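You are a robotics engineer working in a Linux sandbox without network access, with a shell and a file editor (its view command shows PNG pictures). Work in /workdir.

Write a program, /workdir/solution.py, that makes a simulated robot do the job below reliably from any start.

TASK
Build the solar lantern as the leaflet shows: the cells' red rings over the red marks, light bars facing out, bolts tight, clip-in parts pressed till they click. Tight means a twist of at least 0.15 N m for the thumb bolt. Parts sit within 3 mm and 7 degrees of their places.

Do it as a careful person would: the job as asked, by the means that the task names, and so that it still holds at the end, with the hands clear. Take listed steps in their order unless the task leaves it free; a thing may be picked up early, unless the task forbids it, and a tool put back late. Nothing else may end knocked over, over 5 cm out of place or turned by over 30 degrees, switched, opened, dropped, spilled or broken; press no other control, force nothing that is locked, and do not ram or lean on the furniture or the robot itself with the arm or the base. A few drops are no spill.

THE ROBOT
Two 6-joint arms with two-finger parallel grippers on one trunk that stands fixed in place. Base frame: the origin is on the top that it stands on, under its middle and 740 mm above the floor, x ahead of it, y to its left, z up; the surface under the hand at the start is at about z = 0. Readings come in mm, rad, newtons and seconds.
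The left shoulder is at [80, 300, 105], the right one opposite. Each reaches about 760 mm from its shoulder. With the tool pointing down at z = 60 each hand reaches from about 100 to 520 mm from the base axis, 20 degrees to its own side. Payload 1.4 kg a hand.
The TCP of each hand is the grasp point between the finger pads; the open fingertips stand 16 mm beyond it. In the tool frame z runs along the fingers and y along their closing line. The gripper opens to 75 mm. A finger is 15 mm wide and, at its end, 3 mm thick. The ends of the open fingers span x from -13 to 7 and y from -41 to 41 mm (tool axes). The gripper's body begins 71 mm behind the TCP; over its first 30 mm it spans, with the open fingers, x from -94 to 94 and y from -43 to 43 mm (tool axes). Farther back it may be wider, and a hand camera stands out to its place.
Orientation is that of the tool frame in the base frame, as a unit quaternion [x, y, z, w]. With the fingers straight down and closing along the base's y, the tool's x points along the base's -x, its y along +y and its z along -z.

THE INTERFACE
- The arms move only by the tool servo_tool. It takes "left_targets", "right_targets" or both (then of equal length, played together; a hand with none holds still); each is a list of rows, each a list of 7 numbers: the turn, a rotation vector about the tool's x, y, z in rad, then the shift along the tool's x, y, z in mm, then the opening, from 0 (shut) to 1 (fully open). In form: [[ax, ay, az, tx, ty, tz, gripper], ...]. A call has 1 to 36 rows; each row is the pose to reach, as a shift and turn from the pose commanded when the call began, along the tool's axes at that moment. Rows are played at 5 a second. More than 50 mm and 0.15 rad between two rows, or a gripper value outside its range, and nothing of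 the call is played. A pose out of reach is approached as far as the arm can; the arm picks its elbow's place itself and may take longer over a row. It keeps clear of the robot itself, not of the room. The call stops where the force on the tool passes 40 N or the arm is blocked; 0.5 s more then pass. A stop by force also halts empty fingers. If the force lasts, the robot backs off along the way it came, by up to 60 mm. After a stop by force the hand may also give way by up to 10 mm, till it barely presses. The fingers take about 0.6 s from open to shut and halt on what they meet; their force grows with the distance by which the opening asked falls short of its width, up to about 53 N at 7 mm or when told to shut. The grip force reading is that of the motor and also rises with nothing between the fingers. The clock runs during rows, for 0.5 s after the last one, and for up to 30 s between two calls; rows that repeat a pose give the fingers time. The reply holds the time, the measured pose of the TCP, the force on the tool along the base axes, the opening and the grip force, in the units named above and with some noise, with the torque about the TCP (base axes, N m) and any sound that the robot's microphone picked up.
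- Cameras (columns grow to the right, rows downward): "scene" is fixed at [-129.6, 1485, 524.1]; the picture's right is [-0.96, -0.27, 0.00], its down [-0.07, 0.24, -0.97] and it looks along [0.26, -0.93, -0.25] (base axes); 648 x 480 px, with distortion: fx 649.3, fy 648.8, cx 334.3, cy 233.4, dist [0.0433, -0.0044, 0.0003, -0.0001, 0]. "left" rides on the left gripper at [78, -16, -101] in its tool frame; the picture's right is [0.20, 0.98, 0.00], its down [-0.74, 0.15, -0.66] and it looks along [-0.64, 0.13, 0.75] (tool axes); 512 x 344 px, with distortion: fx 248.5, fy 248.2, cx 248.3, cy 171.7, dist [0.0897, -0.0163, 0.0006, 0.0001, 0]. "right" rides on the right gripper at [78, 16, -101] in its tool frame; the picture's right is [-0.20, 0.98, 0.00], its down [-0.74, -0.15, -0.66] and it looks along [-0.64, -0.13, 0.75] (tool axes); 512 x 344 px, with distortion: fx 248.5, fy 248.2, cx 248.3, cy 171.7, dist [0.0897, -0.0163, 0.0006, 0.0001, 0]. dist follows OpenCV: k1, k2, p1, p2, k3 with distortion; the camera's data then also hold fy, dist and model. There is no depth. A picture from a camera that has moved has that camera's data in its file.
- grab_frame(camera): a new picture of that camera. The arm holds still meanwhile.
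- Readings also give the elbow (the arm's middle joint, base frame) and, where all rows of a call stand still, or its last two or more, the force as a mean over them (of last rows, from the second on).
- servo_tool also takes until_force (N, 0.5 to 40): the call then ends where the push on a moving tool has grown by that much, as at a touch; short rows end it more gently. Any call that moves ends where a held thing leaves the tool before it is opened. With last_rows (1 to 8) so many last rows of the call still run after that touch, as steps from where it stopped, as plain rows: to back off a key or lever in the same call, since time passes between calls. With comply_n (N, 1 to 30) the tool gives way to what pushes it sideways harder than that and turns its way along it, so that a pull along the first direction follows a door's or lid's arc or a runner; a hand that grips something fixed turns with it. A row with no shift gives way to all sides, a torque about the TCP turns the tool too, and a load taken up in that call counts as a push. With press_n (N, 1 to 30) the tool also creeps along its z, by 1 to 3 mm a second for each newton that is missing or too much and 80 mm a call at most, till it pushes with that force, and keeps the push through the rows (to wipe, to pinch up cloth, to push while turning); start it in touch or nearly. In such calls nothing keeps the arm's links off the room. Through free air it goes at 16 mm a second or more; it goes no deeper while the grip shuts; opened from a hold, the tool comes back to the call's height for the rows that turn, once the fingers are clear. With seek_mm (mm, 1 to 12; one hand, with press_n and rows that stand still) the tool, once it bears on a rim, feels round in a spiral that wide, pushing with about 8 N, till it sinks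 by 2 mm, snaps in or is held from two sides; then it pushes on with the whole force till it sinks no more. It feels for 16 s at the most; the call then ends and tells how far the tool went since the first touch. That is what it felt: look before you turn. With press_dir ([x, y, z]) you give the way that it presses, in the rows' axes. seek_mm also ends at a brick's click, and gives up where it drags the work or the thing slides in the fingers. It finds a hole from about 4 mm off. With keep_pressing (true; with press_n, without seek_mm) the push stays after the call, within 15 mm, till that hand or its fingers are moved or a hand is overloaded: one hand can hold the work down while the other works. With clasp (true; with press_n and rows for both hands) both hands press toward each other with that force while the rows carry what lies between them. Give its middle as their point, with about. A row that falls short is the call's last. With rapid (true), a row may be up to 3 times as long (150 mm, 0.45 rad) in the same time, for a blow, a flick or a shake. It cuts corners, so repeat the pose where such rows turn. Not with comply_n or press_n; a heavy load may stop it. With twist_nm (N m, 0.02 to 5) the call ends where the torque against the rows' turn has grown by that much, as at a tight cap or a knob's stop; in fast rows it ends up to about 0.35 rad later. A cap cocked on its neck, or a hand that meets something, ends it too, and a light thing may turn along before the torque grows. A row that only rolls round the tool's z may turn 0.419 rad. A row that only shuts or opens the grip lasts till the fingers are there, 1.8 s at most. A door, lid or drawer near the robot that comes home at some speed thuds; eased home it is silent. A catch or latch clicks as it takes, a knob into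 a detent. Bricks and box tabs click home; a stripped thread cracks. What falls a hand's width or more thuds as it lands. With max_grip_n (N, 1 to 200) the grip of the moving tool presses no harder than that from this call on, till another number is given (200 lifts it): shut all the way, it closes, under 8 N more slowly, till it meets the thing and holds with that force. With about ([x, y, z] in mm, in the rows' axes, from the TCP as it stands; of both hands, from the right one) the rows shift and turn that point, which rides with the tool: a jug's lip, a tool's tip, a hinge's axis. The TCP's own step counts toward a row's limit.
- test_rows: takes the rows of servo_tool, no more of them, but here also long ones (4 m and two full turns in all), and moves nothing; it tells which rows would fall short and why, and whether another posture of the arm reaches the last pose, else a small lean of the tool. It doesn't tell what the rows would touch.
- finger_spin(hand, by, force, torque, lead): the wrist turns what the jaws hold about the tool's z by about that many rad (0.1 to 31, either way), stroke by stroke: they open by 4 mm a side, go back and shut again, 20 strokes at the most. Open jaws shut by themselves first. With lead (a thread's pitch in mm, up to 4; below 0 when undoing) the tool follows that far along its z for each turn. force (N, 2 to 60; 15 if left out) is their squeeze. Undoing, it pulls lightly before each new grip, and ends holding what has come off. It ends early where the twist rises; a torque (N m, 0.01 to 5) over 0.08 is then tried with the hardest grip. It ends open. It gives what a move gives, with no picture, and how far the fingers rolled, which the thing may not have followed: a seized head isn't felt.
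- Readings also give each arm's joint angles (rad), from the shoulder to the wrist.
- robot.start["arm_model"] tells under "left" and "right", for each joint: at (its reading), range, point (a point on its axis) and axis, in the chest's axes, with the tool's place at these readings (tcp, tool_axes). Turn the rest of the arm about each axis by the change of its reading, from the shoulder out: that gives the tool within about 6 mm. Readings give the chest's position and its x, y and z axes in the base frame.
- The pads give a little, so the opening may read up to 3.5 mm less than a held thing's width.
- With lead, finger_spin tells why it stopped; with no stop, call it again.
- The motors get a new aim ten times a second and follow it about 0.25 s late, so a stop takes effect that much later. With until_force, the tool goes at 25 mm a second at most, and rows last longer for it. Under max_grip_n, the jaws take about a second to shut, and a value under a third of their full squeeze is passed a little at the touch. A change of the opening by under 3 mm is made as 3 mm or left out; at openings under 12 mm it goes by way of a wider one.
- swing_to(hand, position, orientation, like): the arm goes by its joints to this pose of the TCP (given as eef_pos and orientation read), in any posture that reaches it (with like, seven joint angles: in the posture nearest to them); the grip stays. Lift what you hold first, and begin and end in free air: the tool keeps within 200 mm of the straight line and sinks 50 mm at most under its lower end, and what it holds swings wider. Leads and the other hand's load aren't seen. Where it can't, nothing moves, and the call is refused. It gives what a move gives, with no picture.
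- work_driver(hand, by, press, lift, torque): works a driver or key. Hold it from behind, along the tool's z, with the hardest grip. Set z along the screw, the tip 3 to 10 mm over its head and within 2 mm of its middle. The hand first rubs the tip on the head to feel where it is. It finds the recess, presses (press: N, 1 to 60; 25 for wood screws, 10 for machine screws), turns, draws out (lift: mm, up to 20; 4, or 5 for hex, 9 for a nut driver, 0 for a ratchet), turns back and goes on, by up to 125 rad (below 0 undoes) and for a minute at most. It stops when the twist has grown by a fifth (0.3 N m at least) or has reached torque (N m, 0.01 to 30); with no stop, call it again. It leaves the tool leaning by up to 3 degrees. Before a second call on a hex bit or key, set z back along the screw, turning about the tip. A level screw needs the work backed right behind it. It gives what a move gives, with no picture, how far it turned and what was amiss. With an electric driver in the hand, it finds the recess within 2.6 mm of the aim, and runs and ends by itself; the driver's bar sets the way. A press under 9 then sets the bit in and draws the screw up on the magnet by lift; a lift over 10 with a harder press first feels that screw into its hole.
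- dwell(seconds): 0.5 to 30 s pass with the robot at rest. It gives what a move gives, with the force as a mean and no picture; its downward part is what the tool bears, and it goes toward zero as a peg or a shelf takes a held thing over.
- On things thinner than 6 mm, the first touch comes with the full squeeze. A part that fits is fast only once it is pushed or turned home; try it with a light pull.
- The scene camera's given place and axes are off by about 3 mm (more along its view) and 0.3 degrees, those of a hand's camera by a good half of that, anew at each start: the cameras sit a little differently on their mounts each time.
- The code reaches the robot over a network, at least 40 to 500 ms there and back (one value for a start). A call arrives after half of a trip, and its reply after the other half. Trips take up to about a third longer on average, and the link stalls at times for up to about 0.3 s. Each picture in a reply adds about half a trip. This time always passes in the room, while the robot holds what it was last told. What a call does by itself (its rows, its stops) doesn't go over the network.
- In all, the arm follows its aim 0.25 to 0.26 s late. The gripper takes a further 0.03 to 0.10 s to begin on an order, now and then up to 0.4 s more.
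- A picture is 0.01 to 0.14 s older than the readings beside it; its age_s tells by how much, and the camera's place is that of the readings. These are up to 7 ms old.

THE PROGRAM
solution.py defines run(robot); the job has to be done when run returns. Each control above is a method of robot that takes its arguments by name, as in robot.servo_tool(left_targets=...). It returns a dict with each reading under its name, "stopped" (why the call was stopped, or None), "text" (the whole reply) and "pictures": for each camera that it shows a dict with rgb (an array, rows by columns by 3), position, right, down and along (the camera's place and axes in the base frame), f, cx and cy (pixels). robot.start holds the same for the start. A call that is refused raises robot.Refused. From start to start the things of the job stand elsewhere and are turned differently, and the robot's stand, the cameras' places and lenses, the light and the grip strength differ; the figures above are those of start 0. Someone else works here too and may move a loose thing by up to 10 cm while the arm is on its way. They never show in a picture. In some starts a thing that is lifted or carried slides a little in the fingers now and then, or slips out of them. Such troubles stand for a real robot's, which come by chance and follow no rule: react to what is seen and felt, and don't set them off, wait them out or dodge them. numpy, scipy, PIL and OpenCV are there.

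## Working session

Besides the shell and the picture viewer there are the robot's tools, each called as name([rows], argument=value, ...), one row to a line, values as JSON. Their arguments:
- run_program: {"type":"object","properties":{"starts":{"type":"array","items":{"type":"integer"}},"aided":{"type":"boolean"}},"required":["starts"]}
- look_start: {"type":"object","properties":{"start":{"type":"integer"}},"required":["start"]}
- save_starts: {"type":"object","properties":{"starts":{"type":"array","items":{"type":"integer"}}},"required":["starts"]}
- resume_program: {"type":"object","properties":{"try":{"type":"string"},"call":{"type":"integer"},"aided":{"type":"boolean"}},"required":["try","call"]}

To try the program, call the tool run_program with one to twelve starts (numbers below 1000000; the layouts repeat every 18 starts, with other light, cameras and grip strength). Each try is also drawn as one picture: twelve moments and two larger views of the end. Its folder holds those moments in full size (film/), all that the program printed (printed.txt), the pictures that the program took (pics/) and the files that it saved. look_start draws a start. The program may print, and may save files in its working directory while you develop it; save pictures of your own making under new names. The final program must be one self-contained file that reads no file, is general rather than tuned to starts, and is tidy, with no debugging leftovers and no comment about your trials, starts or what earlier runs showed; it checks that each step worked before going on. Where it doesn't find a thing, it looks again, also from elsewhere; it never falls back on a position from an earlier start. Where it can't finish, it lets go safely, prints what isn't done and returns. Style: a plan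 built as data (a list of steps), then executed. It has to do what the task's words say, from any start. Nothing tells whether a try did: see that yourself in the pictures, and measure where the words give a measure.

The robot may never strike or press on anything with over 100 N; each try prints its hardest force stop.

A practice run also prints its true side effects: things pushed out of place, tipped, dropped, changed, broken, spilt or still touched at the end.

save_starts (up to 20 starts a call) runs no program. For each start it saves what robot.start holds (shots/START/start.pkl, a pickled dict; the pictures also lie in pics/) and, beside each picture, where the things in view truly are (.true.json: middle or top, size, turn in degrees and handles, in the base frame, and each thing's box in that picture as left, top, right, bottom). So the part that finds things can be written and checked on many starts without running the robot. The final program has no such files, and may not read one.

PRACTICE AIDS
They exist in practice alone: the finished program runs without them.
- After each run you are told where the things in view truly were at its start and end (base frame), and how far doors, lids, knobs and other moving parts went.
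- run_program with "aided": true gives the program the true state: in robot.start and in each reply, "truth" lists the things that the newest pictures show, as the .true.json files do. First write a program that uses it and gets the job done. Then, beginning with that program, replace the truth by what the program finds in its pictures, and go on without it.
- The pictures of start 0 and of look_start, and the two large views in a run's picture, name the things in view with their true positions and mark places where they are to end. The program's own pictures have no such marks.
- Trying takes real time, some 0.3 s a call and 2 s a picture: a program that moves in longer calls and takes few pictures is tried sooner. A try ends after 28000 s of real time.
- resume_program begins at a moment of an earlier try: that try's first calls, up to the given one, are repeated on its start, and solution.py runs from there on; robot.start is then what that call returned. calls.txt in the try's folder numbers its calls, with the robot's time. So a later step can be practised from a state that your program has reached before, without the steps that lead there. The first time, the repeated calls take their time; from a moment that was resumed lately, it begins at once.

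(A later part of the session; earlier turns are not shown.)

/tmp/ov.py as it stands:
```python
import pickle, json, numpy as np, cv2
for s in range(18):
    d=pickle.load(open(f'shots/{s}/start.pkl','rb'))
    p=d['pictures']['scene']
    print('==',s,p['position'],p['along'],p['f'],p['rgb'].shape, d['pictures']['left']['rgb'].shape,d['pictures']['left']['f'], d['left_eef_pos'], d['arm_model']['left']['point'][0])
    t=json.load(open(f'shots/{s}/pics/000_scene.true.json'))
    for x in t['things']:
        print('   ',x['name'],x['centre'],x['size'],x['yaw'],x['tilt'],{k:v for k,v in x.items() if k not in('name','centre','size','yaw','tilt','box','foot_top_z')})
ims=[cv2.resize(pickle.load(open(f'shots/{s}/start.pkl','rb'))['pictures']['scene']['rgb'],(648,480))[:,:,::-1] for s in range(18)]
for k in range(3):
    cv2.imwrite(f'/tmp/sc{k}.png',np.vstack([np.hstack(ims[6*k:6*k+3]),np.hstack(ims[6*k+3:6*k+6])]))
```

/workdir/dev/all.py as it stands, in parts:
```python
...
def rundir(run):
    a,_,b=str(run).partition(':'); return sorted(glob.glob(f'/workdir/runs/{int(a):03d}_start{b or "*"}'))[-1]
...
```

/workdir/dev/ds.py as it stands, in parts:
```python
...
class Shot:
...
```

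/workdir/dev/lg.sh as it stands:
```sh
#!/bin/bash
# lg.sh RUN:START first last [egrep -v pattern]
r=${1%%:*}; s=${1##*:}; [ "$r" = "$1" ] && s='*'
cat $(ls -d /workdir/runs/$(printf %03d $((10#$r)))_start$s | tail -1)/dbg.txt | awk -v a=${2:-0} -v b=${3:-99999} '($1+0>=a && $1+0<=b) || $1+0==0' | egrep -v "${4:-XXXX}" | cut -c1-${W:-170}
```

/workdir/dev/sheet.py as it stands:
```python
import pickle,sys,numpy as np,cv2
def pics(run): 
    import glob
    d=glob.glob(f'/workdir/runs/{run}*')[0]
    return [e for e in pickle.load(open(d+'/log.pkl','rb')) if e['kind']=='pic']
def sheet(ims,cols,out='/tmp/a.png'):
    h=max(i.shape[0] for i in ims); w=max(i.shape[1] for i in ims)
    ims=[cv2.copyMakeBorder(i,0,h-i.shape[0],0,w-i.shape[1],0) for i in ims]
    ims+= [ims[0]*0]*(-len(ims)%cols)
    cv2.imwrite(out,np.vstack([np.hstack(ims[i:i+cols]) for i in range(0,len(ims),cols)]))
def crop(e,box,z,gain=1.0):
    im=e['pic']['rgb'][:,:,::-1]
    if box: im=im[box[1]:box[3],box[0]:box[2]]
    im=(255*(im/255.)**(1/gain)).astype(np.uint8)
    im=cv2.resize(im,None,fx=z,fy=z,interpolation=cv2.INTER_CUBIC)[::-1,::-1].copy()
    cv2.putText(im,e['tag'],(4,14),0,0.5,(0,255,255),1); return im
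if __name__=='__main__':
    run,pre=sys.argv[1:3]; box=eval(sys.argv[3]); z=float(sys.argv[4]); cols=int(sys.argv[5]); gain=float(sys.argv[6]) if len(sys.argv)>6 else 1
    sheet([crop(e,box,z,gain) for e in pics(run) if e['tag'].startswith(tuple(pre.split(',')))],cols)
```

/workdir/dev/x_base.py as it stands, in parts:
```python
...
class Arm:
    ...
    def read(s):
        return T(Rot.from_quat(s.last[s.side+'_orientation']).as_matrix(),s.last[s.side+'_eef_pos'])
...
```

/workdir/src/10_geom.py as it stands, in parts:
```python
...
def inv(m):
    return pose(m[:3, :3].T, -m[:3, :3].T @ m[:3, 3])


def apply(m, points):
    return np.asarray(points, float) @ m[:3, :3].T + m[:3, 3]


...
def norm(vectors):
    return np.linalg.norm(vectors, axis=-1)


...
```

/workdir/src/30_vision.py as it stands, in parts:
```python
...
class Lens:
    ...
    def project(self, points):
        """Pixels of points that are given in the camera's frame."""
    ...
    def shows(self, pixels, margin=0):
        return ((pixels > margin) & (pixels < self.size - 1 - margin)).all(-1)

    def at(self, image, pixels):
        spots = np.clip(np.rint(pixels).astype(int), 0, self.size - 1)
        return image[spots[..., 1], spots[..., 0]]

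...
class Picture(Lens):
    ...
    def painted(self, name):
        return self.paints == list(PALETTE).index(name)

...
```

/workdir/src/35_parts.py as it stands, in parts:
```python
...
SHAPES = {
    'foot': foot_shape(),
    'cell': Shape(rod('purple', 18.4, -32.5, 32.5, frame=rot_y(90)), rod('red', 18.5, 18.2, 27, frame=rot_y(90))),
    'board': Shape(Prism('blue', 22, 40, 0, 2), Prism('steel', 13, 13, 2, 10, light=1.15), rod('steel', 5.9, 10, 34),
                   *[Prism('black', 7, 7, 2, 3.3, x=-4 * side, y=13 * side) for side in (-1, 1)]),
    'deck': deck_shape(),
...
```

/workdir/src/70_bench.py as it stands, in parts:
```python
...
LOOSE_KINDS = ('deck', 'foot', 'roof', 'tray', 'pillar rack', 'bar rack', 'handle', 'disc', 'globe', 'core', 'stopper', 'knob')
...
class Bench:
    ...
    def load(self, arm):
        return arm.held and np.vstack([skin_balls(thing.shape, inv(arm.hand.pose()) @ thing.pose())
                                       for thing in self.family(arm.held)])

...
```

```bash
cd /workdir && W=220 dev/lg.sh 36:52 310 321; cat > /tmp/t.py <<'EOF'
exec(open('/workdir/dev/all.py').read())
log=pickle.load(open(rundir('36:52')+'/log.pkl','rb'))
for c,name,kw,r in log:
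    if 318<=c<=331 and name!='grab_frame':
        t=kw.get('left_targets'); print(c,name,len(t) if t else '',np.array(t[-1]) if t else '',r['left_eef_pos'],r['left_contact_force'],r['left_gripper_width'],r['stopped'])
EOF
python3 /tmp/t.py; python3 dev/ov.py 36:52 318 333 3 500
```

```text
310 peck [0. 0.] -> [-0.1 -0.3 0.7 0.2 -0.  0.2] lowest 2.50
310 release [-0.1 -0.3 0.7 0.2 -0.  0.2]
312 push 8 [-0.2 0. -0. ]
316 see r deck 0.91; core 0.88
317 see l foot 0.65; deck 0.85; core 0.84
317 misfit [0.29 0.88]  true [239.0, 28.0, 59.0] yaw 140.0 tilt 0 (belief [232.7 25.1 59.5] -40) on foot [-0. -0. 59.]
317 STATE before light bar 1 t=1006 cpu=206 mb=399
317 take bar left c4.8 w12 | lean 36 x0 o30 c1.1 | lean 36 x0 o24 c1.5 true [359.0, -146.0, 29.0] yaw -102.0 tilt 0 (belief [351.6 -152.9  28.9] -102) on foot [-202.8  59.7  29. ]
320 see l bar rack 0.80 [-0.8 -1.1 -0.4 -0. -0.  0.1]; bar 0.77
318 servo_tool   [86.2, 150.1, 129.9] [0.2, -0.5, 1.1] 0.0 None
319 servo_tool 30 [  -0.43   -0.15    0.56 -129.28 -216.84  303.28    0.4 ] [338.7, -145.6, 85.9] [-2.1, 5.4, -2.2] 29.9 None
321 servo_tool 3 [-0.01  0.03  0.01  8.58  7.35 12.42  0.4 ] [341.3, -146.0, 78.6] [0.0, -0.1, 0.8] 29.9 None
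322 servo_tool 4 [-0.    0.    0.    0.07  0.53 16.83  0.4 ] [350.1, -147.1, 65.1] [-0.7, 0.2, 1.4] 29.9 None
323 servo_tool 2 [-0.   -0.   -0.   -4.24  0.52 -1.32  0.4 ] [351.6, -145.8, 65.3] [-2.6, 3.7, 0.0] 29.9 None
324 servo_tool 2 [-0.    0.   -0.01 -0.17 -0.62  1.28  0.4 ] [353.2, -146.4, 65.4] [-2.3, 4.8, 0.3] 29.9 None
325 servo_tool 4 [-0.01 -0.01  0.02  3.02  3.24  6.78  0.4 ] [354.5, -147.0, 64.9] [-0.5, -2.3, 4.6] 29.9 None
326 servo_tool 2 [ 0.01  0.01 -0.01  3.54 -1.54  3.71  0.4 ] [354.4, -147.6, 64.3] [-1.7, 1.6, 4.3] 29.9 None
327 servo_tool 4 [0. 0. 0. 0. 0. 0. 0.] [359.8, -142.5, 66.2] [-2.2, 1.4, 6.4] 15.6 None
328 servo_tool 4 [0.  0.  0.  0.  0.  0.  0.4] [359.0, -144.8, 64.2] [-0.9, 1.8, 2.9] 29.7 None
329 servo_tool 5 [  0.03  -0.02  -0.01  -9.24  -7.9  -48.56   0.4 ] [337.5, -146.5, 80.6] [0.6, -1.5, -1.3] 29.7 None
331 servo_tool 5 [ -0.01  -0.2    0.04  13.64 -34.05  17.89   0.4 ] [326.7, -183.3, 77.2] [-1.0, 0.4, -0.2] 29.7 None
```

View /tmp/a.png

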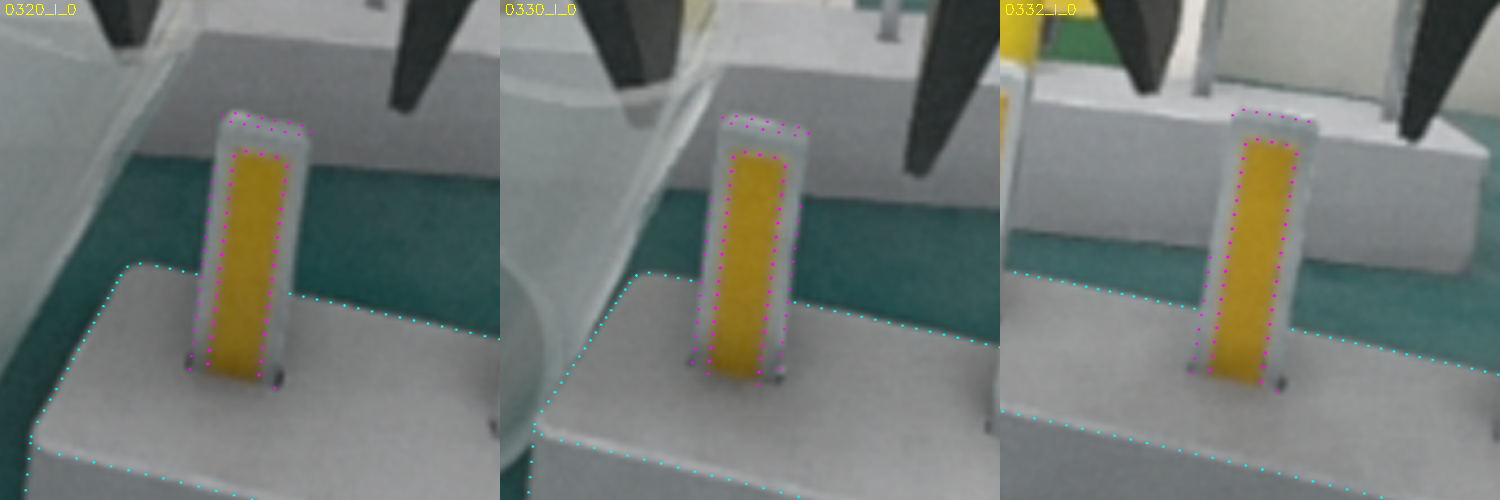

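```bash
cd /workdir && cat > /tmp/t.py <<'EOF'
exec(open('/workdir/dev/all.py').read())
log=pickle.load(open(rundir('36:52')+'/log.pkl','rb'))
last=None
for c,name,kw,r in log:
    for x in r.get('truth') or []:
        if 'globe' in x['name'] and x['centre']!=last: last=x['centre']; print(c,last,x.get('tilt'))
EOF
python3 /tmp/t.py | head; W=200 dev/lg.sh 36:52 440 462; cat src/57_clutter.py
```

```text
1 [317.0, -59.0, 37.0] 0
130 [369.0, -85.0, 37.0] 0
319 [363.0, -100.0, 43.0] 23
321 [362.0, -103.0, 44.0] 27
322 [361.0, -107.0, 44.0] 33
324 [362.0, -107.0, 44.0] 32
325 [363.0, -108.0, 44.0] 33
327 [372.0, -108.0, 43.0] 23
328 [371.0, -107.0, 43.0] 21
329 [363.0, -105.0, 44.0] 25
440 see l foot 0.77; deck 0.87; core 0.76; bar 0.84 [0.5 1. -2. -0.5 0.3 -0.6]
440 misfit [0.78 -0.50]  true [247.0, 21.0, 70.0] yaw 50.0 tilt 0 (belief [241.7 17.3 69.8] 48) on foot [-10.6  0.4 70. ]
440 STATE before globe t=1199 cpu=245 mb=399
440 take globe left c2.4 w49 | lean 18 x0 o67 c0.7 | lean 18 x0 o61 c0.5 true [376.0, -90.0, 37.0] yaw 155.0 tilt 0 (belief [309.8 -63.1 37. ] 2) on foot [-180.7  5.5  37. ]
443 see l globe 0.06
443 SETBACK the globe is not where it was
443 STATE before globe t=1208 cpu=248 mb=399
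443 LOCATE globe [309.8 -63.1 37. ] true [376.0, -90.0, 37.0] yaw 155.0 tilt 0 (belief [309.8 -63.1 37. ] 2) on foot [-180.7  5.5  37. ]
445 find globe True true [376.0, -90.0, 37.0] yaw 155.0 tilt 0 (belief [370.3 -94.6 37. ] 0) on foot [-180.7  5.5  37. ] [0. 0. 1.]
447 find globe True true [376.0, -90.0, 37.0] yaw 155.0 tilt 0 (belief [369.7 -94.8 37. ] 1) on foot [-180.7  5.5  37. ] [0. 0. 1.]
447 take globe left c2.6 w49 | lean 24 x0 o67 c0.8 | lean 24 x0 o61 c0.6 true [376.0, -90.0, 37.0] yaw 155.0 tilt 0 (belief [369.7 -94.8 37. ] 1) on foot [-180.7  5.5  37. ]
450 see l globe 0.89 [-0.9 -0.6 -0.7 0.1 0.2 -0.5]
458 see l globe 0.86
458 held w 48.2 true [377.0, -91.0, 59.0] yaw 155.0 tilt 0 (belief [370.2 -96.1 60.3] 0) on foot [-182.1  5.6  59. ]
462 see l deck 0.95; globe 0.84
461 see r foot 0.80 [1. -0.9 0.6 -0.1 -0.1 0. ]; deck 0.79; globe 0.82
# ---------------------------------------------------------------- what else stands on the bench

CELL = 8.0
GRID_LOW, GRID_SIZE = np.array([-60.0, -700.0, 0.0]), (108, 205, 42)
LEAFLET_SLOPE, LEAFLET_NEAREST = 2.6, 360.0  # the leaflet leans back, beyond the kit


class Clutter:
    """Space is taken to be filled over every spot that no picture shows as bare bench or as part of the kit."""

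    def __init__(self):
        self.notes = []
        self.distances = self.bare = None

    def note(self, view, things):
        picture, camera = view.picture, view.camera()
        kit = picture.hidden.astype(np.uint8)
        for ball in view.other_arm:
            ahead = apply(inv(camera), ball[:3])
            if ahead[2] > 0.4 * norm(ahead):
                size = 1.1 * ball[3] * picture.focal[0] * norm(ahead) / ahead[2] ** 2
                cv2.circle(kit, tuple(picture.project(ahead).astype(int).tolist()), int(size), 1, -1)
        kit = kit > 0
        for thing in things:
            if thing.known:
                kit |= picture.silhouette(thing.shape, inv(camera) @ thing.pose(), 5)
        bench = cv2.erode(picture.painted('table').astype(np.uint8), np.ones((3, 3)))
        _, patches, stats, _ = cv2.connectedComponentsWithStats(cv2.morphologyEx(bench, cv2.MORPH_OPEN, np.ones((5, 5))))
        bench = (patches > 0) & (stats[patches, cv2.CC_STAT_AREA] > 900)
        near_bench = cv2.dilate(bench.astype(np.uint8), np.ones((7, 7))) > 0
        paper = picture.rgb.min(2) > 165
        classes = np.select([bench, kit | near_bench, paper], [1, 0, 3], 2).astype(np.uint8)
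        self.notes.append((view.arm, view.joints, classes))
        self.distances = None

    def excuse(self, thing):
        """What the pictures show at the place of a thing that has now been found is no clutter."""
        for arm, joints, classes in self.notes:
            seen = inv(arm.pose_at(joints) @ arm.camera.local) @ thing.pose()
            classes[arm.lens.silhouette(thing.shape, seen, 5) & (classes > 1)] = 0
        self.distances = None

    def sights(self, points):
        """For each point, how often it was seen against nothing known, the bench, some thing and paper."""
        counts = np.zeros((len(points), 4))
        for arm, joints, classes in self.notes:
            ahead = apply(inv(arm.pose_at(joints) @ arm.camera.local), points)
            rows = np.flatnonzero((ahead[:, 2] > 0.55 * norm(ahead)) & (norm(ahead) < 800))
            pixels = arm.lens.project(ahead[rows])
            counts[rows, arm.lens.at(classes, pixels) * arm.lens.shows(pixels)] += 1
        return counts

    def rebuild(self):
        cells = GRID_LOW + CELL * np.moveaxis(np.indices(GRID_SIZE), 0, -1)
        _, bench, other, paper = self.sights(cells[:, :, 0].reshape(-1, 3)).T.reshape(4, *GRID_SIZE[:2])
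        taken = ((bench == 0) & (other + paper > 0)).astype(np.uint8)
        taken = cv2.morphologyEx(taken, cv2.MORPH_OPEN, np.ones((2, 2)), anchor=(0, 0)) & taken
        white = cv2.blur(paper * taken, (21, 15)) > 0.25 * cv2.blur((paper + other) * taken, (21, 15))
        white &= cv2.erode(cv2.dilate(cv2.erode(taken, np.ones((15, 15))), np.ones((27, 27))), np.ones((3, 3))) > 0
        white &= cells[:, :, 0, 0] > LEAFLET_NEAREST
        rows = np.arange(GRID_SIZE[0])[:, None]
        behind = CELL * (rows - np.maximum.accumulate(np.where(taken, -1, rows), 0))
        heights = np.where(white, LEAFLET_SLOPE * behind, 70) * taken
        filled = cells[..., 2] < heights[..., None]
        filled[filled] = self.sights(cells[filled])[:, 1] == 0
        self.distances = distance_transform_edt(~filled, CELL).astype(np.float32) - CELL / 2
        self.bare, self.heights = bench > 0, (filled * cells[..., 2]).max(2)

    def distance(self, points):
        if self.distances is None:
            self.rebuild()
        return map_coordinates(self.distances, ((points - GRID_LOW) / CELL).T, order=1, mode='nearest')

    def is_bare(self, points):
        """Whether the bench has been seen under each point."""
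        self.distance(points[:1])
        return map_coordinates(self.bare * 1.0, ((points - GRID_LOW)[:, :2] / CELL).T, order=0) > 0
```

```bash
cd /workdir && cat src/30_vision.py | sed -n 1,120p; cat dev/ds.py | head -50
```

```text
# ---------------------------------------------------------------- pictures and edges

TAP = 0.5
TAPS = np.arange(-4, 4.01, TAP)
BLUR = 0.8
BLUR_SPOTS = np.array([(0, 0), (1.4, 0), (-0.7, 1.2), (-0.7, -1.2)])
GLARES = (-0.15, 0, 0.15, 0.3)  # how much paler than its paint a glossy part may look
PALETTE = {name: COLOURS[name] for name in ('table', 'black', 'green', 'grey', 'red', 'purple', 'blue', 'yellow', 'navy')}
PALETTE['glass'] = (88, 112, 108)


def tint(rgb):
    """Colours in a space in which shade counts for little."""
    logs = np.log(rgb + 32.0)
    return np.stack([logs[..., 0] - logs[..., 1], logs[..., 2] - logs[..., 1], 0.33 * logs[..., 1]], -1)


class Lens:
    def __init__(self, data):
        self.size = np.array(np.shape(data['rgb'])[1::-1])
        self.focal = np.array([data['f'], data.get('fy', data['f'])])
        self.centre = np.array([data['cx'], data['cy']])
        self.dist = np.array(data.get('dist', np.zeros(5)), float)

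    def project(self, points):
        """Pixels of points that are given in the camera's frame."""
        x, y = np.moveaxis(points[..., :2] / np.maximum(points[..., 2:], 1.0), -1, 0)
        k1, k2, p1, p2, _ = self.dist
        square = np.minimum(x * x + y * y, 2.5)
        gain = 1 + square * (k1 + k2 * square)
        bent = (x * gain + 2 * p1 * x * y + p2 * (square + 2 * x * x),
                y * gain + 2 * p2 * x * y + p1 * (square + 2 * y * y))
        return np.stack(bent, -1) * self.focal + self.centre

    def rays(self, pixels):
        matrix = np.diag(np.r_[self.focal, 1.0])
        matrix[:2, 2] = self.centre
        flat = cv2.undistortPoints(np.asarray(pixels, float).reshape(-1, 1, 2), matrix, self.dist)[:, 0]
        return unit(np.c_[flat, np.ones(len(flat))])

    def shows(self, pixels, margin=0):
        return ((pixels > margin) & (pixels < self.size - 1 - margin)).all(-1)

    def at(self, image, pixels):
        spots = np.clip(np.rint(pixels).astype(int), 0, self.size - 1)
        return image[spots[..., 1], spots[..., 0]]

    def silhouette(self, shape, seen, grown=0):
        """A mask that covers each solid of a shape."""
        mask = np.zeros(self.size[::-1], np.uint8)
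        for solid in shape.solids:
            corners = apply(seen, solid.corners())
            points = np.linspace(corners[:, None], corners[None], 5).reshape(-1, 3)
            points = points[points[:, 2] > 0.4 * norm(points)]
            if len(points):
                cv2.fillConvexPoly(mask, cv2.convexHull(np.rint(self.project(points)).astype(np.int32)), 1)
        return cv2.dilate(mask, np.ones((2 * grown + 1,) * 2)) > 0


class Picture(Lens):
    def __init__(self, data):
        super().__init__(data)
        self.rgb = np.asarray(data['rgb'], np.float32)
        self.hidden = np.zeros(self.rgb.shape[:2], bool)

    def tints(self):
        return tint(cv2.GaussianBlur(self.rgb, (0, 0), 0.7))

    def paints(self):
        """For each pixel, the number of the nearest colour of the palette."""
        return np.argmin([norm(self.tints - tint(np.array(colour))) for colour in PALETTE.values()], 0).astype(np.uint8)

    def painted(self, name):
        return self.paints == list(PALETTE).index(name)

    @functools.lru_cache(9)
    def soft(self, blur):
        return cv2.GaussianBlur(self.rgb, (0, 0), blur)

    @functools.lru_cache(9)
    def slope(self, blur):
        """Colour gradients along x and y, scaled so that any clear edge has a length near 1."""
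        soft = self.soft(blur)
        both = np.dstack([cv2.Sobel(soft, -1, 1, 0, scale=1 / 8), cv2.Sobel(soft, -1, 0, 1, scale=1 / 8)])
        power = (both ** 2).sum(2)
        level = np.sqrt(cv2.GaussianBlur(power, (0, 0), 1.5 * blur) + power)
        return both * (~self.hidden / (0.7 * level + 6.0 / blur))[..., None]


def lookup(image, pixels, way=cv2.INTER_LINEAR):
    return cv2.remap(image, pixels.astype(np.float32), None, way, borderMode=cv2.BORDER_REPLICATE)


class Outline:
    """The edges of the first thing of a scene as a camera should see them, with the colours on their two sides.

    A thing that stands off the bench can have anything behind it, so those colours are taken from the picture."""

    def __init__(self, picture, camera, scene, spacing=2.5):
        shape, place = scene[0]
        self.picture, self.camera, self.scene = picture, camera, scene
        seen = inv(camera) @ place
        eye = inv(seen)[:3, 3]
        pitch = spacing * norm(eye - shape.middle) / picture.focal[0]
        marks = [piece.edge_marks(eye, pitch) for piece in shape.pieces]
        self.points = np.vstack([piece.points_at(m) for piece, m in zip(shape.pieces, marks)])
        tangents = np.vstack([m[:, 5:8] @ piece.frame[:3, :3].T for piece, m in zip(shape.pieces, marks)])
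        self.edge = np.concatenate([100 * k + m[:, 8] for k, m in enumerate(marks)]).astype(int)
        ahead = apply(seen, self.points)
        self.range = norm(ahead)
        self.pixels = picture.project(ahead)
        along = picture.project(ahead + 0.1 * tangents @ seen[:3, :3].T) - self.pixels
        self.normals = unit(along)[:, ::-1] * (1, -1)
        stretch = norm(along) * 10 * self.range / picture.focal[0]
        curve = np.concatenate([piece.radius * m[:, 7] for piece, m in zip(shape.pieces, marks)])
        self.slack = self.range / 110 + np.sqrt(0.6 * curve * self.range / picture.focal[0]) / np.maximum(stretch, 0.25)
        self.keep(picture.shows(self.pixels, 4) & (ahead[:, 2] > 20) & (stretch > 0.25))
        depth, colour, owner = self.across(np.array([-0.2, 0.2]))
exec(open('/workdir/dev/all.py').read())
@functools.cache
def picmap(d):
    calls=[c[0] for c in pickle.load(open(d+'/log.pkl','rb')) if c[1]=='grab_frame']
    files=sorted((f for f in glob.glob(d+'/pics/*.png') if not f.split('/')[-1].startswith('000')),key=lambda f:int(f.split('/')[-1].split('_')[0]))
    return dict(zip(calls[::-1],files[::-1]))
def rawpics(run,a,b): return [(n,cv2.imread(f)[::-1,::-1].copy()) for n,f in sorted(picmap(rundir(run)).items()) if a<=n<=b]
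def calls(run,a,b): return [c for c in pickle.load(open(rundir(run)+'/log.pkl','rb')) if a<=c[0]<=b]
class Shot:
    def __init__(s,f):
        s.name=f.split('/')[-3][:3]+':'+f.split('/')[-1][:-4]; d=s.d=pickle.load(open(f,'rb')); fo,c,di=d['lens']
        rgb=np.load(f[:-3]+'npz')['rgb'] if 'pic' not in d else cv2.imread(picmap(f.rsplit('/',2)[0])[d['pic']])[...,::-1]
        s.picture=Picture(dict(rgb=rgb,f=fo[0],fy=fo[1],cx=c[0],cy=c[1],dist=di)); s.cam=d['cam']
        for shape,place in hand_shapes(d['hand'],d['width']): s.picture.hidden|=s.picture.silhouette(shape,inv(s.cam)@place,2)
        s.k=next((i for i,t in enumerate(d['things']) if np.allclose(t[1],d['last']) and t[2]),None); s.kind=d['things'][s.k][0] if s.k is not None else None
    def scene(s,k=None,place=None):
        k=s.k if k is None else k; T=s.d['things']; sh=lambda kind:foot_shape([(14.4,-11.1),(14.4,11.1)]) if kind=='foot' else SHAPES[kind]
        return [(sh(T[k][0]),T[k][1] if place is None else place)]+[(sh(t[0]),t[1]) for i,t in enumerate(T) if i!=k]+hand_shapes(s.d['hand'],s.d['width'])+hand_shapes(*s.d['other'])
    def side(s,size=200,k=None,place=None,tag=''):
        sc=s.scene(k,place); pic=s.picture; P=pic.project(apply(inv(s.cam)@sc[0][1],sc[0][0].skin)); c=(P.min(0)+P.max(0))/2; h=(P.max(0)-P.min(0)).max()/2+8
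        g=np.linspace(h,-h,size); px=np.stack(np.meshgrid(g,g),-1)+c
        real=lookup(pic.rgb,px,cv2.INTER_CUBIC); col=trace(sc,s.cam[:3,3],pic.rays(px)@s.cam[:3,:3].T)[1].reshape(size,size,3)
        im=np.clip(np.vstack([real,col])[...,::-1],0,255).astype(np.uint8).copy(); cv2.putText(im,s.name[4:]+tag,(2,12),0,0.45,(0,255,255),1); return im
def shots(run,a=0,b=9999,kinds=None,tags=None):
    out=[]
    for f in sorted(glob.glob(rundir(run)+'/ov/*.pkl')):
        n=f.split('/')[-1][:-4]
        if a<=int(n[:4])<=b and (not tags or n.split('_')[2] in tags):
            d=pickle.load(open(f,'rb'))
            if kinds and not any(t[0] in kinds and t[2] and np.allclose(t[1],d['last']) for t in d['things']): continue
            s=Shot(f)
            if s.kind and s.picture.shows(s.picture.project(apply(inv(s.cam)@d['last'],SHAPES[s.kind].middle))): out.append(s)
    return out
if sys.argv[0].endswith("ds.py") and len(sys.argv)>3:
    S=shots(sys.argv[1],int(sys.argv[2]),int(sys.argv[3]),sys.argv[4].split(',') if len(sys.argv)>4 else None)
    sheet([s.side(int(sys.argv[6]) if len(sys.argv)>6 else 230) for s in S],int(sys.argv[5]) if len(sys.argv)>5 else 7)
def refit(s,doubt,k=None,place=None,dice=np.random.default_rng(0)):
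    sc=s.scene(k,place); t=Stub(); t.shape=sc[0][0]; t.pose=lambda:sc[0][1]
    o=Outline(s.picture,s.cam,sc,3.0)
    if len(o)<10: return None,0,0
    tw,m=rough_fit(o,inv(s.cam)@sc[0][1],doubt+Eyes.slack(t,s.cam,1.5),dice)
    f=fine_fit(s.picture,s.cam,sc,sc[0][1]@step_of(tw),9*doubt+Eyes.slack(t,s.cam,8))
    if f is None: return None,0,0
    sc[0]=sc[0][0],f.place
    return f,likeness(s.picture,s.cam,sc,(1,.7,.45)),m
def edges(s,place=None,k=None,size=400,pad=12,box=None):
    sc=s.scene(k,place); o=Outline(s.picture,s.cam,sc,3.0); P=o.pixels if box is None else s.picture.project(apply(inv(s.cam)@sc[0][1],box))
    c=(P.min(0)+P.max(0))/2; h=(P.max(0)-P.min(0)).max()/2+pad; z=size/(2*h); M=np.array([[-z,0,size/2+z*c[0]],[0,-z,size/2+z*c[1]]])
    im=cv2.warpAffine((255*(s.picture.rgb[...,::-1]/255)**(1/1.4)).astype(np.uint8),M,(size,size),flags=cv2.INTER_CUBIC)
    for p in o.pixels@M[:,:2].T+M[:,2]: cv2.circle(im,tuple(int(v) for v in np.rint(p*16)),12,(255,0,255),-1,cv2.LINE_AA,4)
```

```bash
cd /workdir && cat > /tmp/mv.py <<'EOF'
import pickle,glob,numpy as np,re
for d in sorted(glob.glob('/workdir/runs/0[23]*_start*')):
    try: log=pickle.load(open(d+'/log.pkl','rb'))
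    except Exception: continue
    if len(log)<300 or log[0][0]>5: continue
    last={}; ev=[]
    for c,name,kw,r in log:
        T=r.get('truth') or []
        names=[x['name'] for x in T]
        for x in T:
            if names.count(x['name'])>1 or x['name'] in('light bar','lantern cell','thumb bolt','lantern pillar'): continue
            p=np.array(x['centre'])
            if x['name'] in last:
                c0,p0=last[x['name']]
                if 12<np.linalg.norm((p-p0)[:2])<110 and abs(p[2]-p0[2])<1.1 and p0[2]<40 and c-c0<400 and x['name'] not in [e[1] for e in ev]:
                    hands=min(np.linalg.norm(np.array(r[s+'_eef_pos'])-p) for s in('left','right') if s+'_eef_pos' in r) if 'left_eef_pos' in r else -1
                    ev.append((c,x['name'],c0,int(np.linalg.norm(p-p0)),int(hands)))
            last[x['name']]=c,p
    print(d[-12:],len(log),ev)
EOF
python3 /tmp/mv.py
```

```text
s/022_start0 1181 [(216, 'port stopper', 193, 61, -1)]
s/022_start1 477 []
s/022_start2 398 [(44, 'lantern foot', 43, 56, 15)]
s/022_start4 323 []
s/023_start1 427 []
/023_start10 745 []
s/023_start2 458 []
s/023_start3 390 []
s/023_start4 421 [(171, 'port stopper', 170, 19, 10)]
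s/023_start5 750 []
s/023_start6 843 []
s/024_start0 833 []
/024_start11 329 []
/024_start12 496 []
/024_start13 777 []
/024_start14 805 []
/024_start15 841 []
/024_start16 743 []
s/024_start7 884 []
s/026_start1 760 []
/026_start11 547 []
/026_start12 761 []
/026_start13 850 []
/026_start14 894 [(43, 'lantern foot', 42, 34, 31), (544, 'lantern roof', 543, 93, 93)]
/026_start15 788 [(45, 'lantern foot', 44, 76, 15)]
/026_start16 752 []
/026_start17 679 []
s/026_start9 585 []
/027_start21 988 [(129, 'lantern deck', 128, 56, 81), (723, 'dimmer board', 722, 13, 158)]
/027_start22 1043 []
/027_start23 428 []
/027_start24 1060 []
/027_start26 1119 [(44, 'lantern foot', 43, 78, 13)]
/027_start27 923 [(870, 'lantern roof', 869, 21, 74)]
/027_start29 926 []
/027_start32 1004 [(444, 'mirror disc', 443, 56, 70)]
/027_start35 1100 []
/028_start18 900 [(165, 'port stopper', 100, 100, -1)]
/028_start19 954 []
/028_start25 802 [(202, 'port stopper', 180, 97, -1)]
/028_start31 802 [(79, 'lantern foot', 78, 85, 9)]
/029_start20 823 [(47, 'lantern foot', 46, 48, 10)]
/029_start23 843 []
/029_start26 813 [(46, 'lantern foot', 45, 100, 13), (85, 'lamp core', 84, 66, 169)]
/029_start27 830 []
/029_start28 796 []
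/029_start30 827 []
/029_start33 984 []
/029_start34 991 [(46, 'lantern foot', 45, 55, 16)]
/030_start36 790 [(207, 'port stopper', 206, 52, 8), (261, 'mirror disc', 260, 59, 83)]
/030_start37 849 []
/030_start39 838 []
/030_start40 888 [(214, 'port stopper', 213, 17, 12)]
/030_start42 796 []
/030_start47 453 [(446, 'mirror disc', 445, 52, 60)]
/030_start50 887 [(212, 'mirror disc', 211, 76, 75)]
/030_start53 780 [(46, 'lantern foot', 45, 42, 11)]
/035_start38 869 [(267, 'lamp core', 266, 87, 100)]
/035_start41 812 []
/035_start43 832 [(45, 'lantern foot', 44, 51, 13), (322, 'lantern globe', 321, 64, 220)]
/035_start44 818 [(46, 'lantern foot', 45, 39, 8)]
/035_start45 671 []
/035_start46 853 [(46, 'lantern foot', 45, 59, 13)]
/035_start48 799 [(43, 'lantern foot', 42, 94, 10)]
/035_start49 870 []
/036_start51 743 []
/036_start52 797 [(130, 'lantern globe', 129, 58, 108)]
/036_start54 796 [(47, 'lantern foot', 46, 63, 16), (178, 'port stopper', 79, 57, -1)]
/036_start57 758 []
/036_start58 775 [(37, 'lantern deck', 36, 80, 150)]
/036_start63 809 [(544, 'lantern roof', 543, 12, 66)]
/036_start65 759 []
/036_start67 775 [(449, 'mirror disc', 448, 51, 73)]
```

```bash
cd /workdir && cat > /tmp/w1.py <<'EOF'
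exec(open('/workdir/dev/ds.py').read())
out=[]
for run in sys.argv[1:]:
    d=rundir(run); rows=[]
    for f in sorted(glob.glob(d+'/ov/*.pkl')):
        s=Shot(f); pic=s.picture; cam=s.cam
        if s.d['pic']<38: continue
        depth=cv2.distanceTransform((pic.painted('table')&~pic.hidden).astype(np.uint8),cv2.DIST_L2,3)
        for kind,P,_,_ in s.d['things']:
            if kind not in LOOSE_KINDS or kind=='foot': continue
            pts=apply(P,SHAPES[kind].skin)
            if pts[:,2].min()>1.5: continue
            ahead=apply(inv(cam),pts); px=pic.project(ahead)
            ok=pic.shows(px,4)&(ahead[:,2]>0.5*norm(ahead))&(norm(ahead)<450)
            if ok.mean()<0.3: continue
            mm=pic.at(depth,px)*norm(ahead)/pic.focal[0]
            rows.append((s.d['pic'],kind,ok.mean(),[((mm>t)&ok).mean() for t in (4,8,12)],norm(ahead).mean()))
    print(run,len(rows))
    by={}
    for r in rows: by.setdefault(r[1],[]).append(r)
    for k,R in by.items():
        hi=[(r[0],round(r[3][0],2),round(r[3][1],2),round(r[3][2],2)) for r in R if r[3][1]>0.12]
        if hi: print('   ',k,len(R),len(hi),hi[:7])
EOF
python3 /tmp/w1.py 36:52 36:58 35:38 35:43 36:51 36:63 > /tmp/w1.txt & python3 /tmp/w1.py 30:36 30:50 36:54 36:57 36:65 36:67 > /tmp/w2.txt; wait; cat /tmp/w1.txt /tmp/w2.txt
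```

```text
36:52 545
    globe 71 29 [(131, np.float64(0.32), np.float64(0.25), np.float64(0.22)), (134, np.float64(0.31), np.float64(0.25), np.float64(0.22)), (145, np.float64(0.31), np.float64(0.25), np.float64(0.21)), (159, np.float64(0.45), np.float64(0.43), np.float64(0.35)), (162, np.float64(0.27), np.float64(0.25), np.float64(0.2)), (187, np.float64(0.39), np.float64(0.23), np.float64(0.07)), (239, np.float64(0.85), np.float64(0.81), np.float64(0.77))]
36:58 554
    deck 16 5 [(38, np.float64(0.36), np.float64(0.22), np.float64(0.13)), (47, np.float64(0.3), np.float64(0.18), np.float64(0.1)), (64, np.float64(0.22), np.float64(0.18), np.float64(0.1)), (72, np.float64(0.22), np.float64(0.13), np.float64(0.08)), (123, np.float64(0.84), np.float64(0.74), np.float64(0.63))]
35:38 549
    pillar rack 81 3 [(551, np.float64(0.35), np.float64(0.22), np.float64(0.12)), (554, np.float64(0.34), np.float64(0.2), np.float64(0.11)), (557, np.float64(0.26), np.float64(0.17), np.float64(0.1))]
    core 10 1 [(268, np.float64(1.0), np.float64(1.0), np.float64(1.0))]
35:43 564
    globe 88 21 [(332, np.float64(0.27), np.float64(0.13), np.float64(0.03)), (335, np.float64(0.24), np.float64(0.12), np.float64(0.03)), (357, np.float64(0.31), np.float64(0.18), np.float64(0.11)), (360, np.float64(0.21), np.float64(0.12), np.float64(0.06)), (361, np.float64(0.59), np.float64(0.56), np.float64(0.54)), (364, np.float64(0.63), np.float64(0.59), np.float64(0.54)), (373, np.float64(0.74), np.float64(0.69), np.float64(0.6))]
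36:51 437
36:63 480
30:36 585
    disc 35 9 [(262, np.float64(0.98), np.float64(0.98), np.float64(0.94)), (265, np.float64(0.97), np.float64(0.97), np.float64(0.92)), (321, np.float64(0.56), np.float64(0.56), np.float64(0.56)), (322, np.float64(0.58), np.float64(0.52), np.float64(0.44)), (324, np.float64(0.57), np.float64(0.57), np.float64(0.57)), (325, np.float64(0.63), np.float64(0.52), np.float64(0.44)), (336, np.float64(0.69), np.float64(0.51), np.float64(0.44))]
30:50 539
    disc 42 13 [(213, np.float64(0.4), np.float64(0.4), np.float64(0.4)), (222, np.float64(0.42), np.float64(0.42), np.float64(0.42)), (226, np.float64(0.84), np.float64(0.69), np.float64(0.42)), (229, np.float64(0.67), np.float64(0.49), np.float64(0.27)), (292, np.float64(0.56), np.float64(0.56), np.float64(0.56)), (298, np.float64(0.35), np.float64(0.31), np.float64(0.25)), (370, np.float64(0.84), np.float64(0.84), np.float64(0.84))]
36:54 576
36:57 440
36:65 479
    stopper 28 3 [(148, np.float64(0.77), np.float64(0.27), np.float64(0.0)), (151, np.float64(0.83), np.float64(0.5), np.float64(0.0)), (154, np.float64(0.7), np.float64(0.37), np.float64(0.03))]
36:67 474
    disc 13 1 [(450, np.float64(0.97), np.float64(0.93), np.float64(0.84))]
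```

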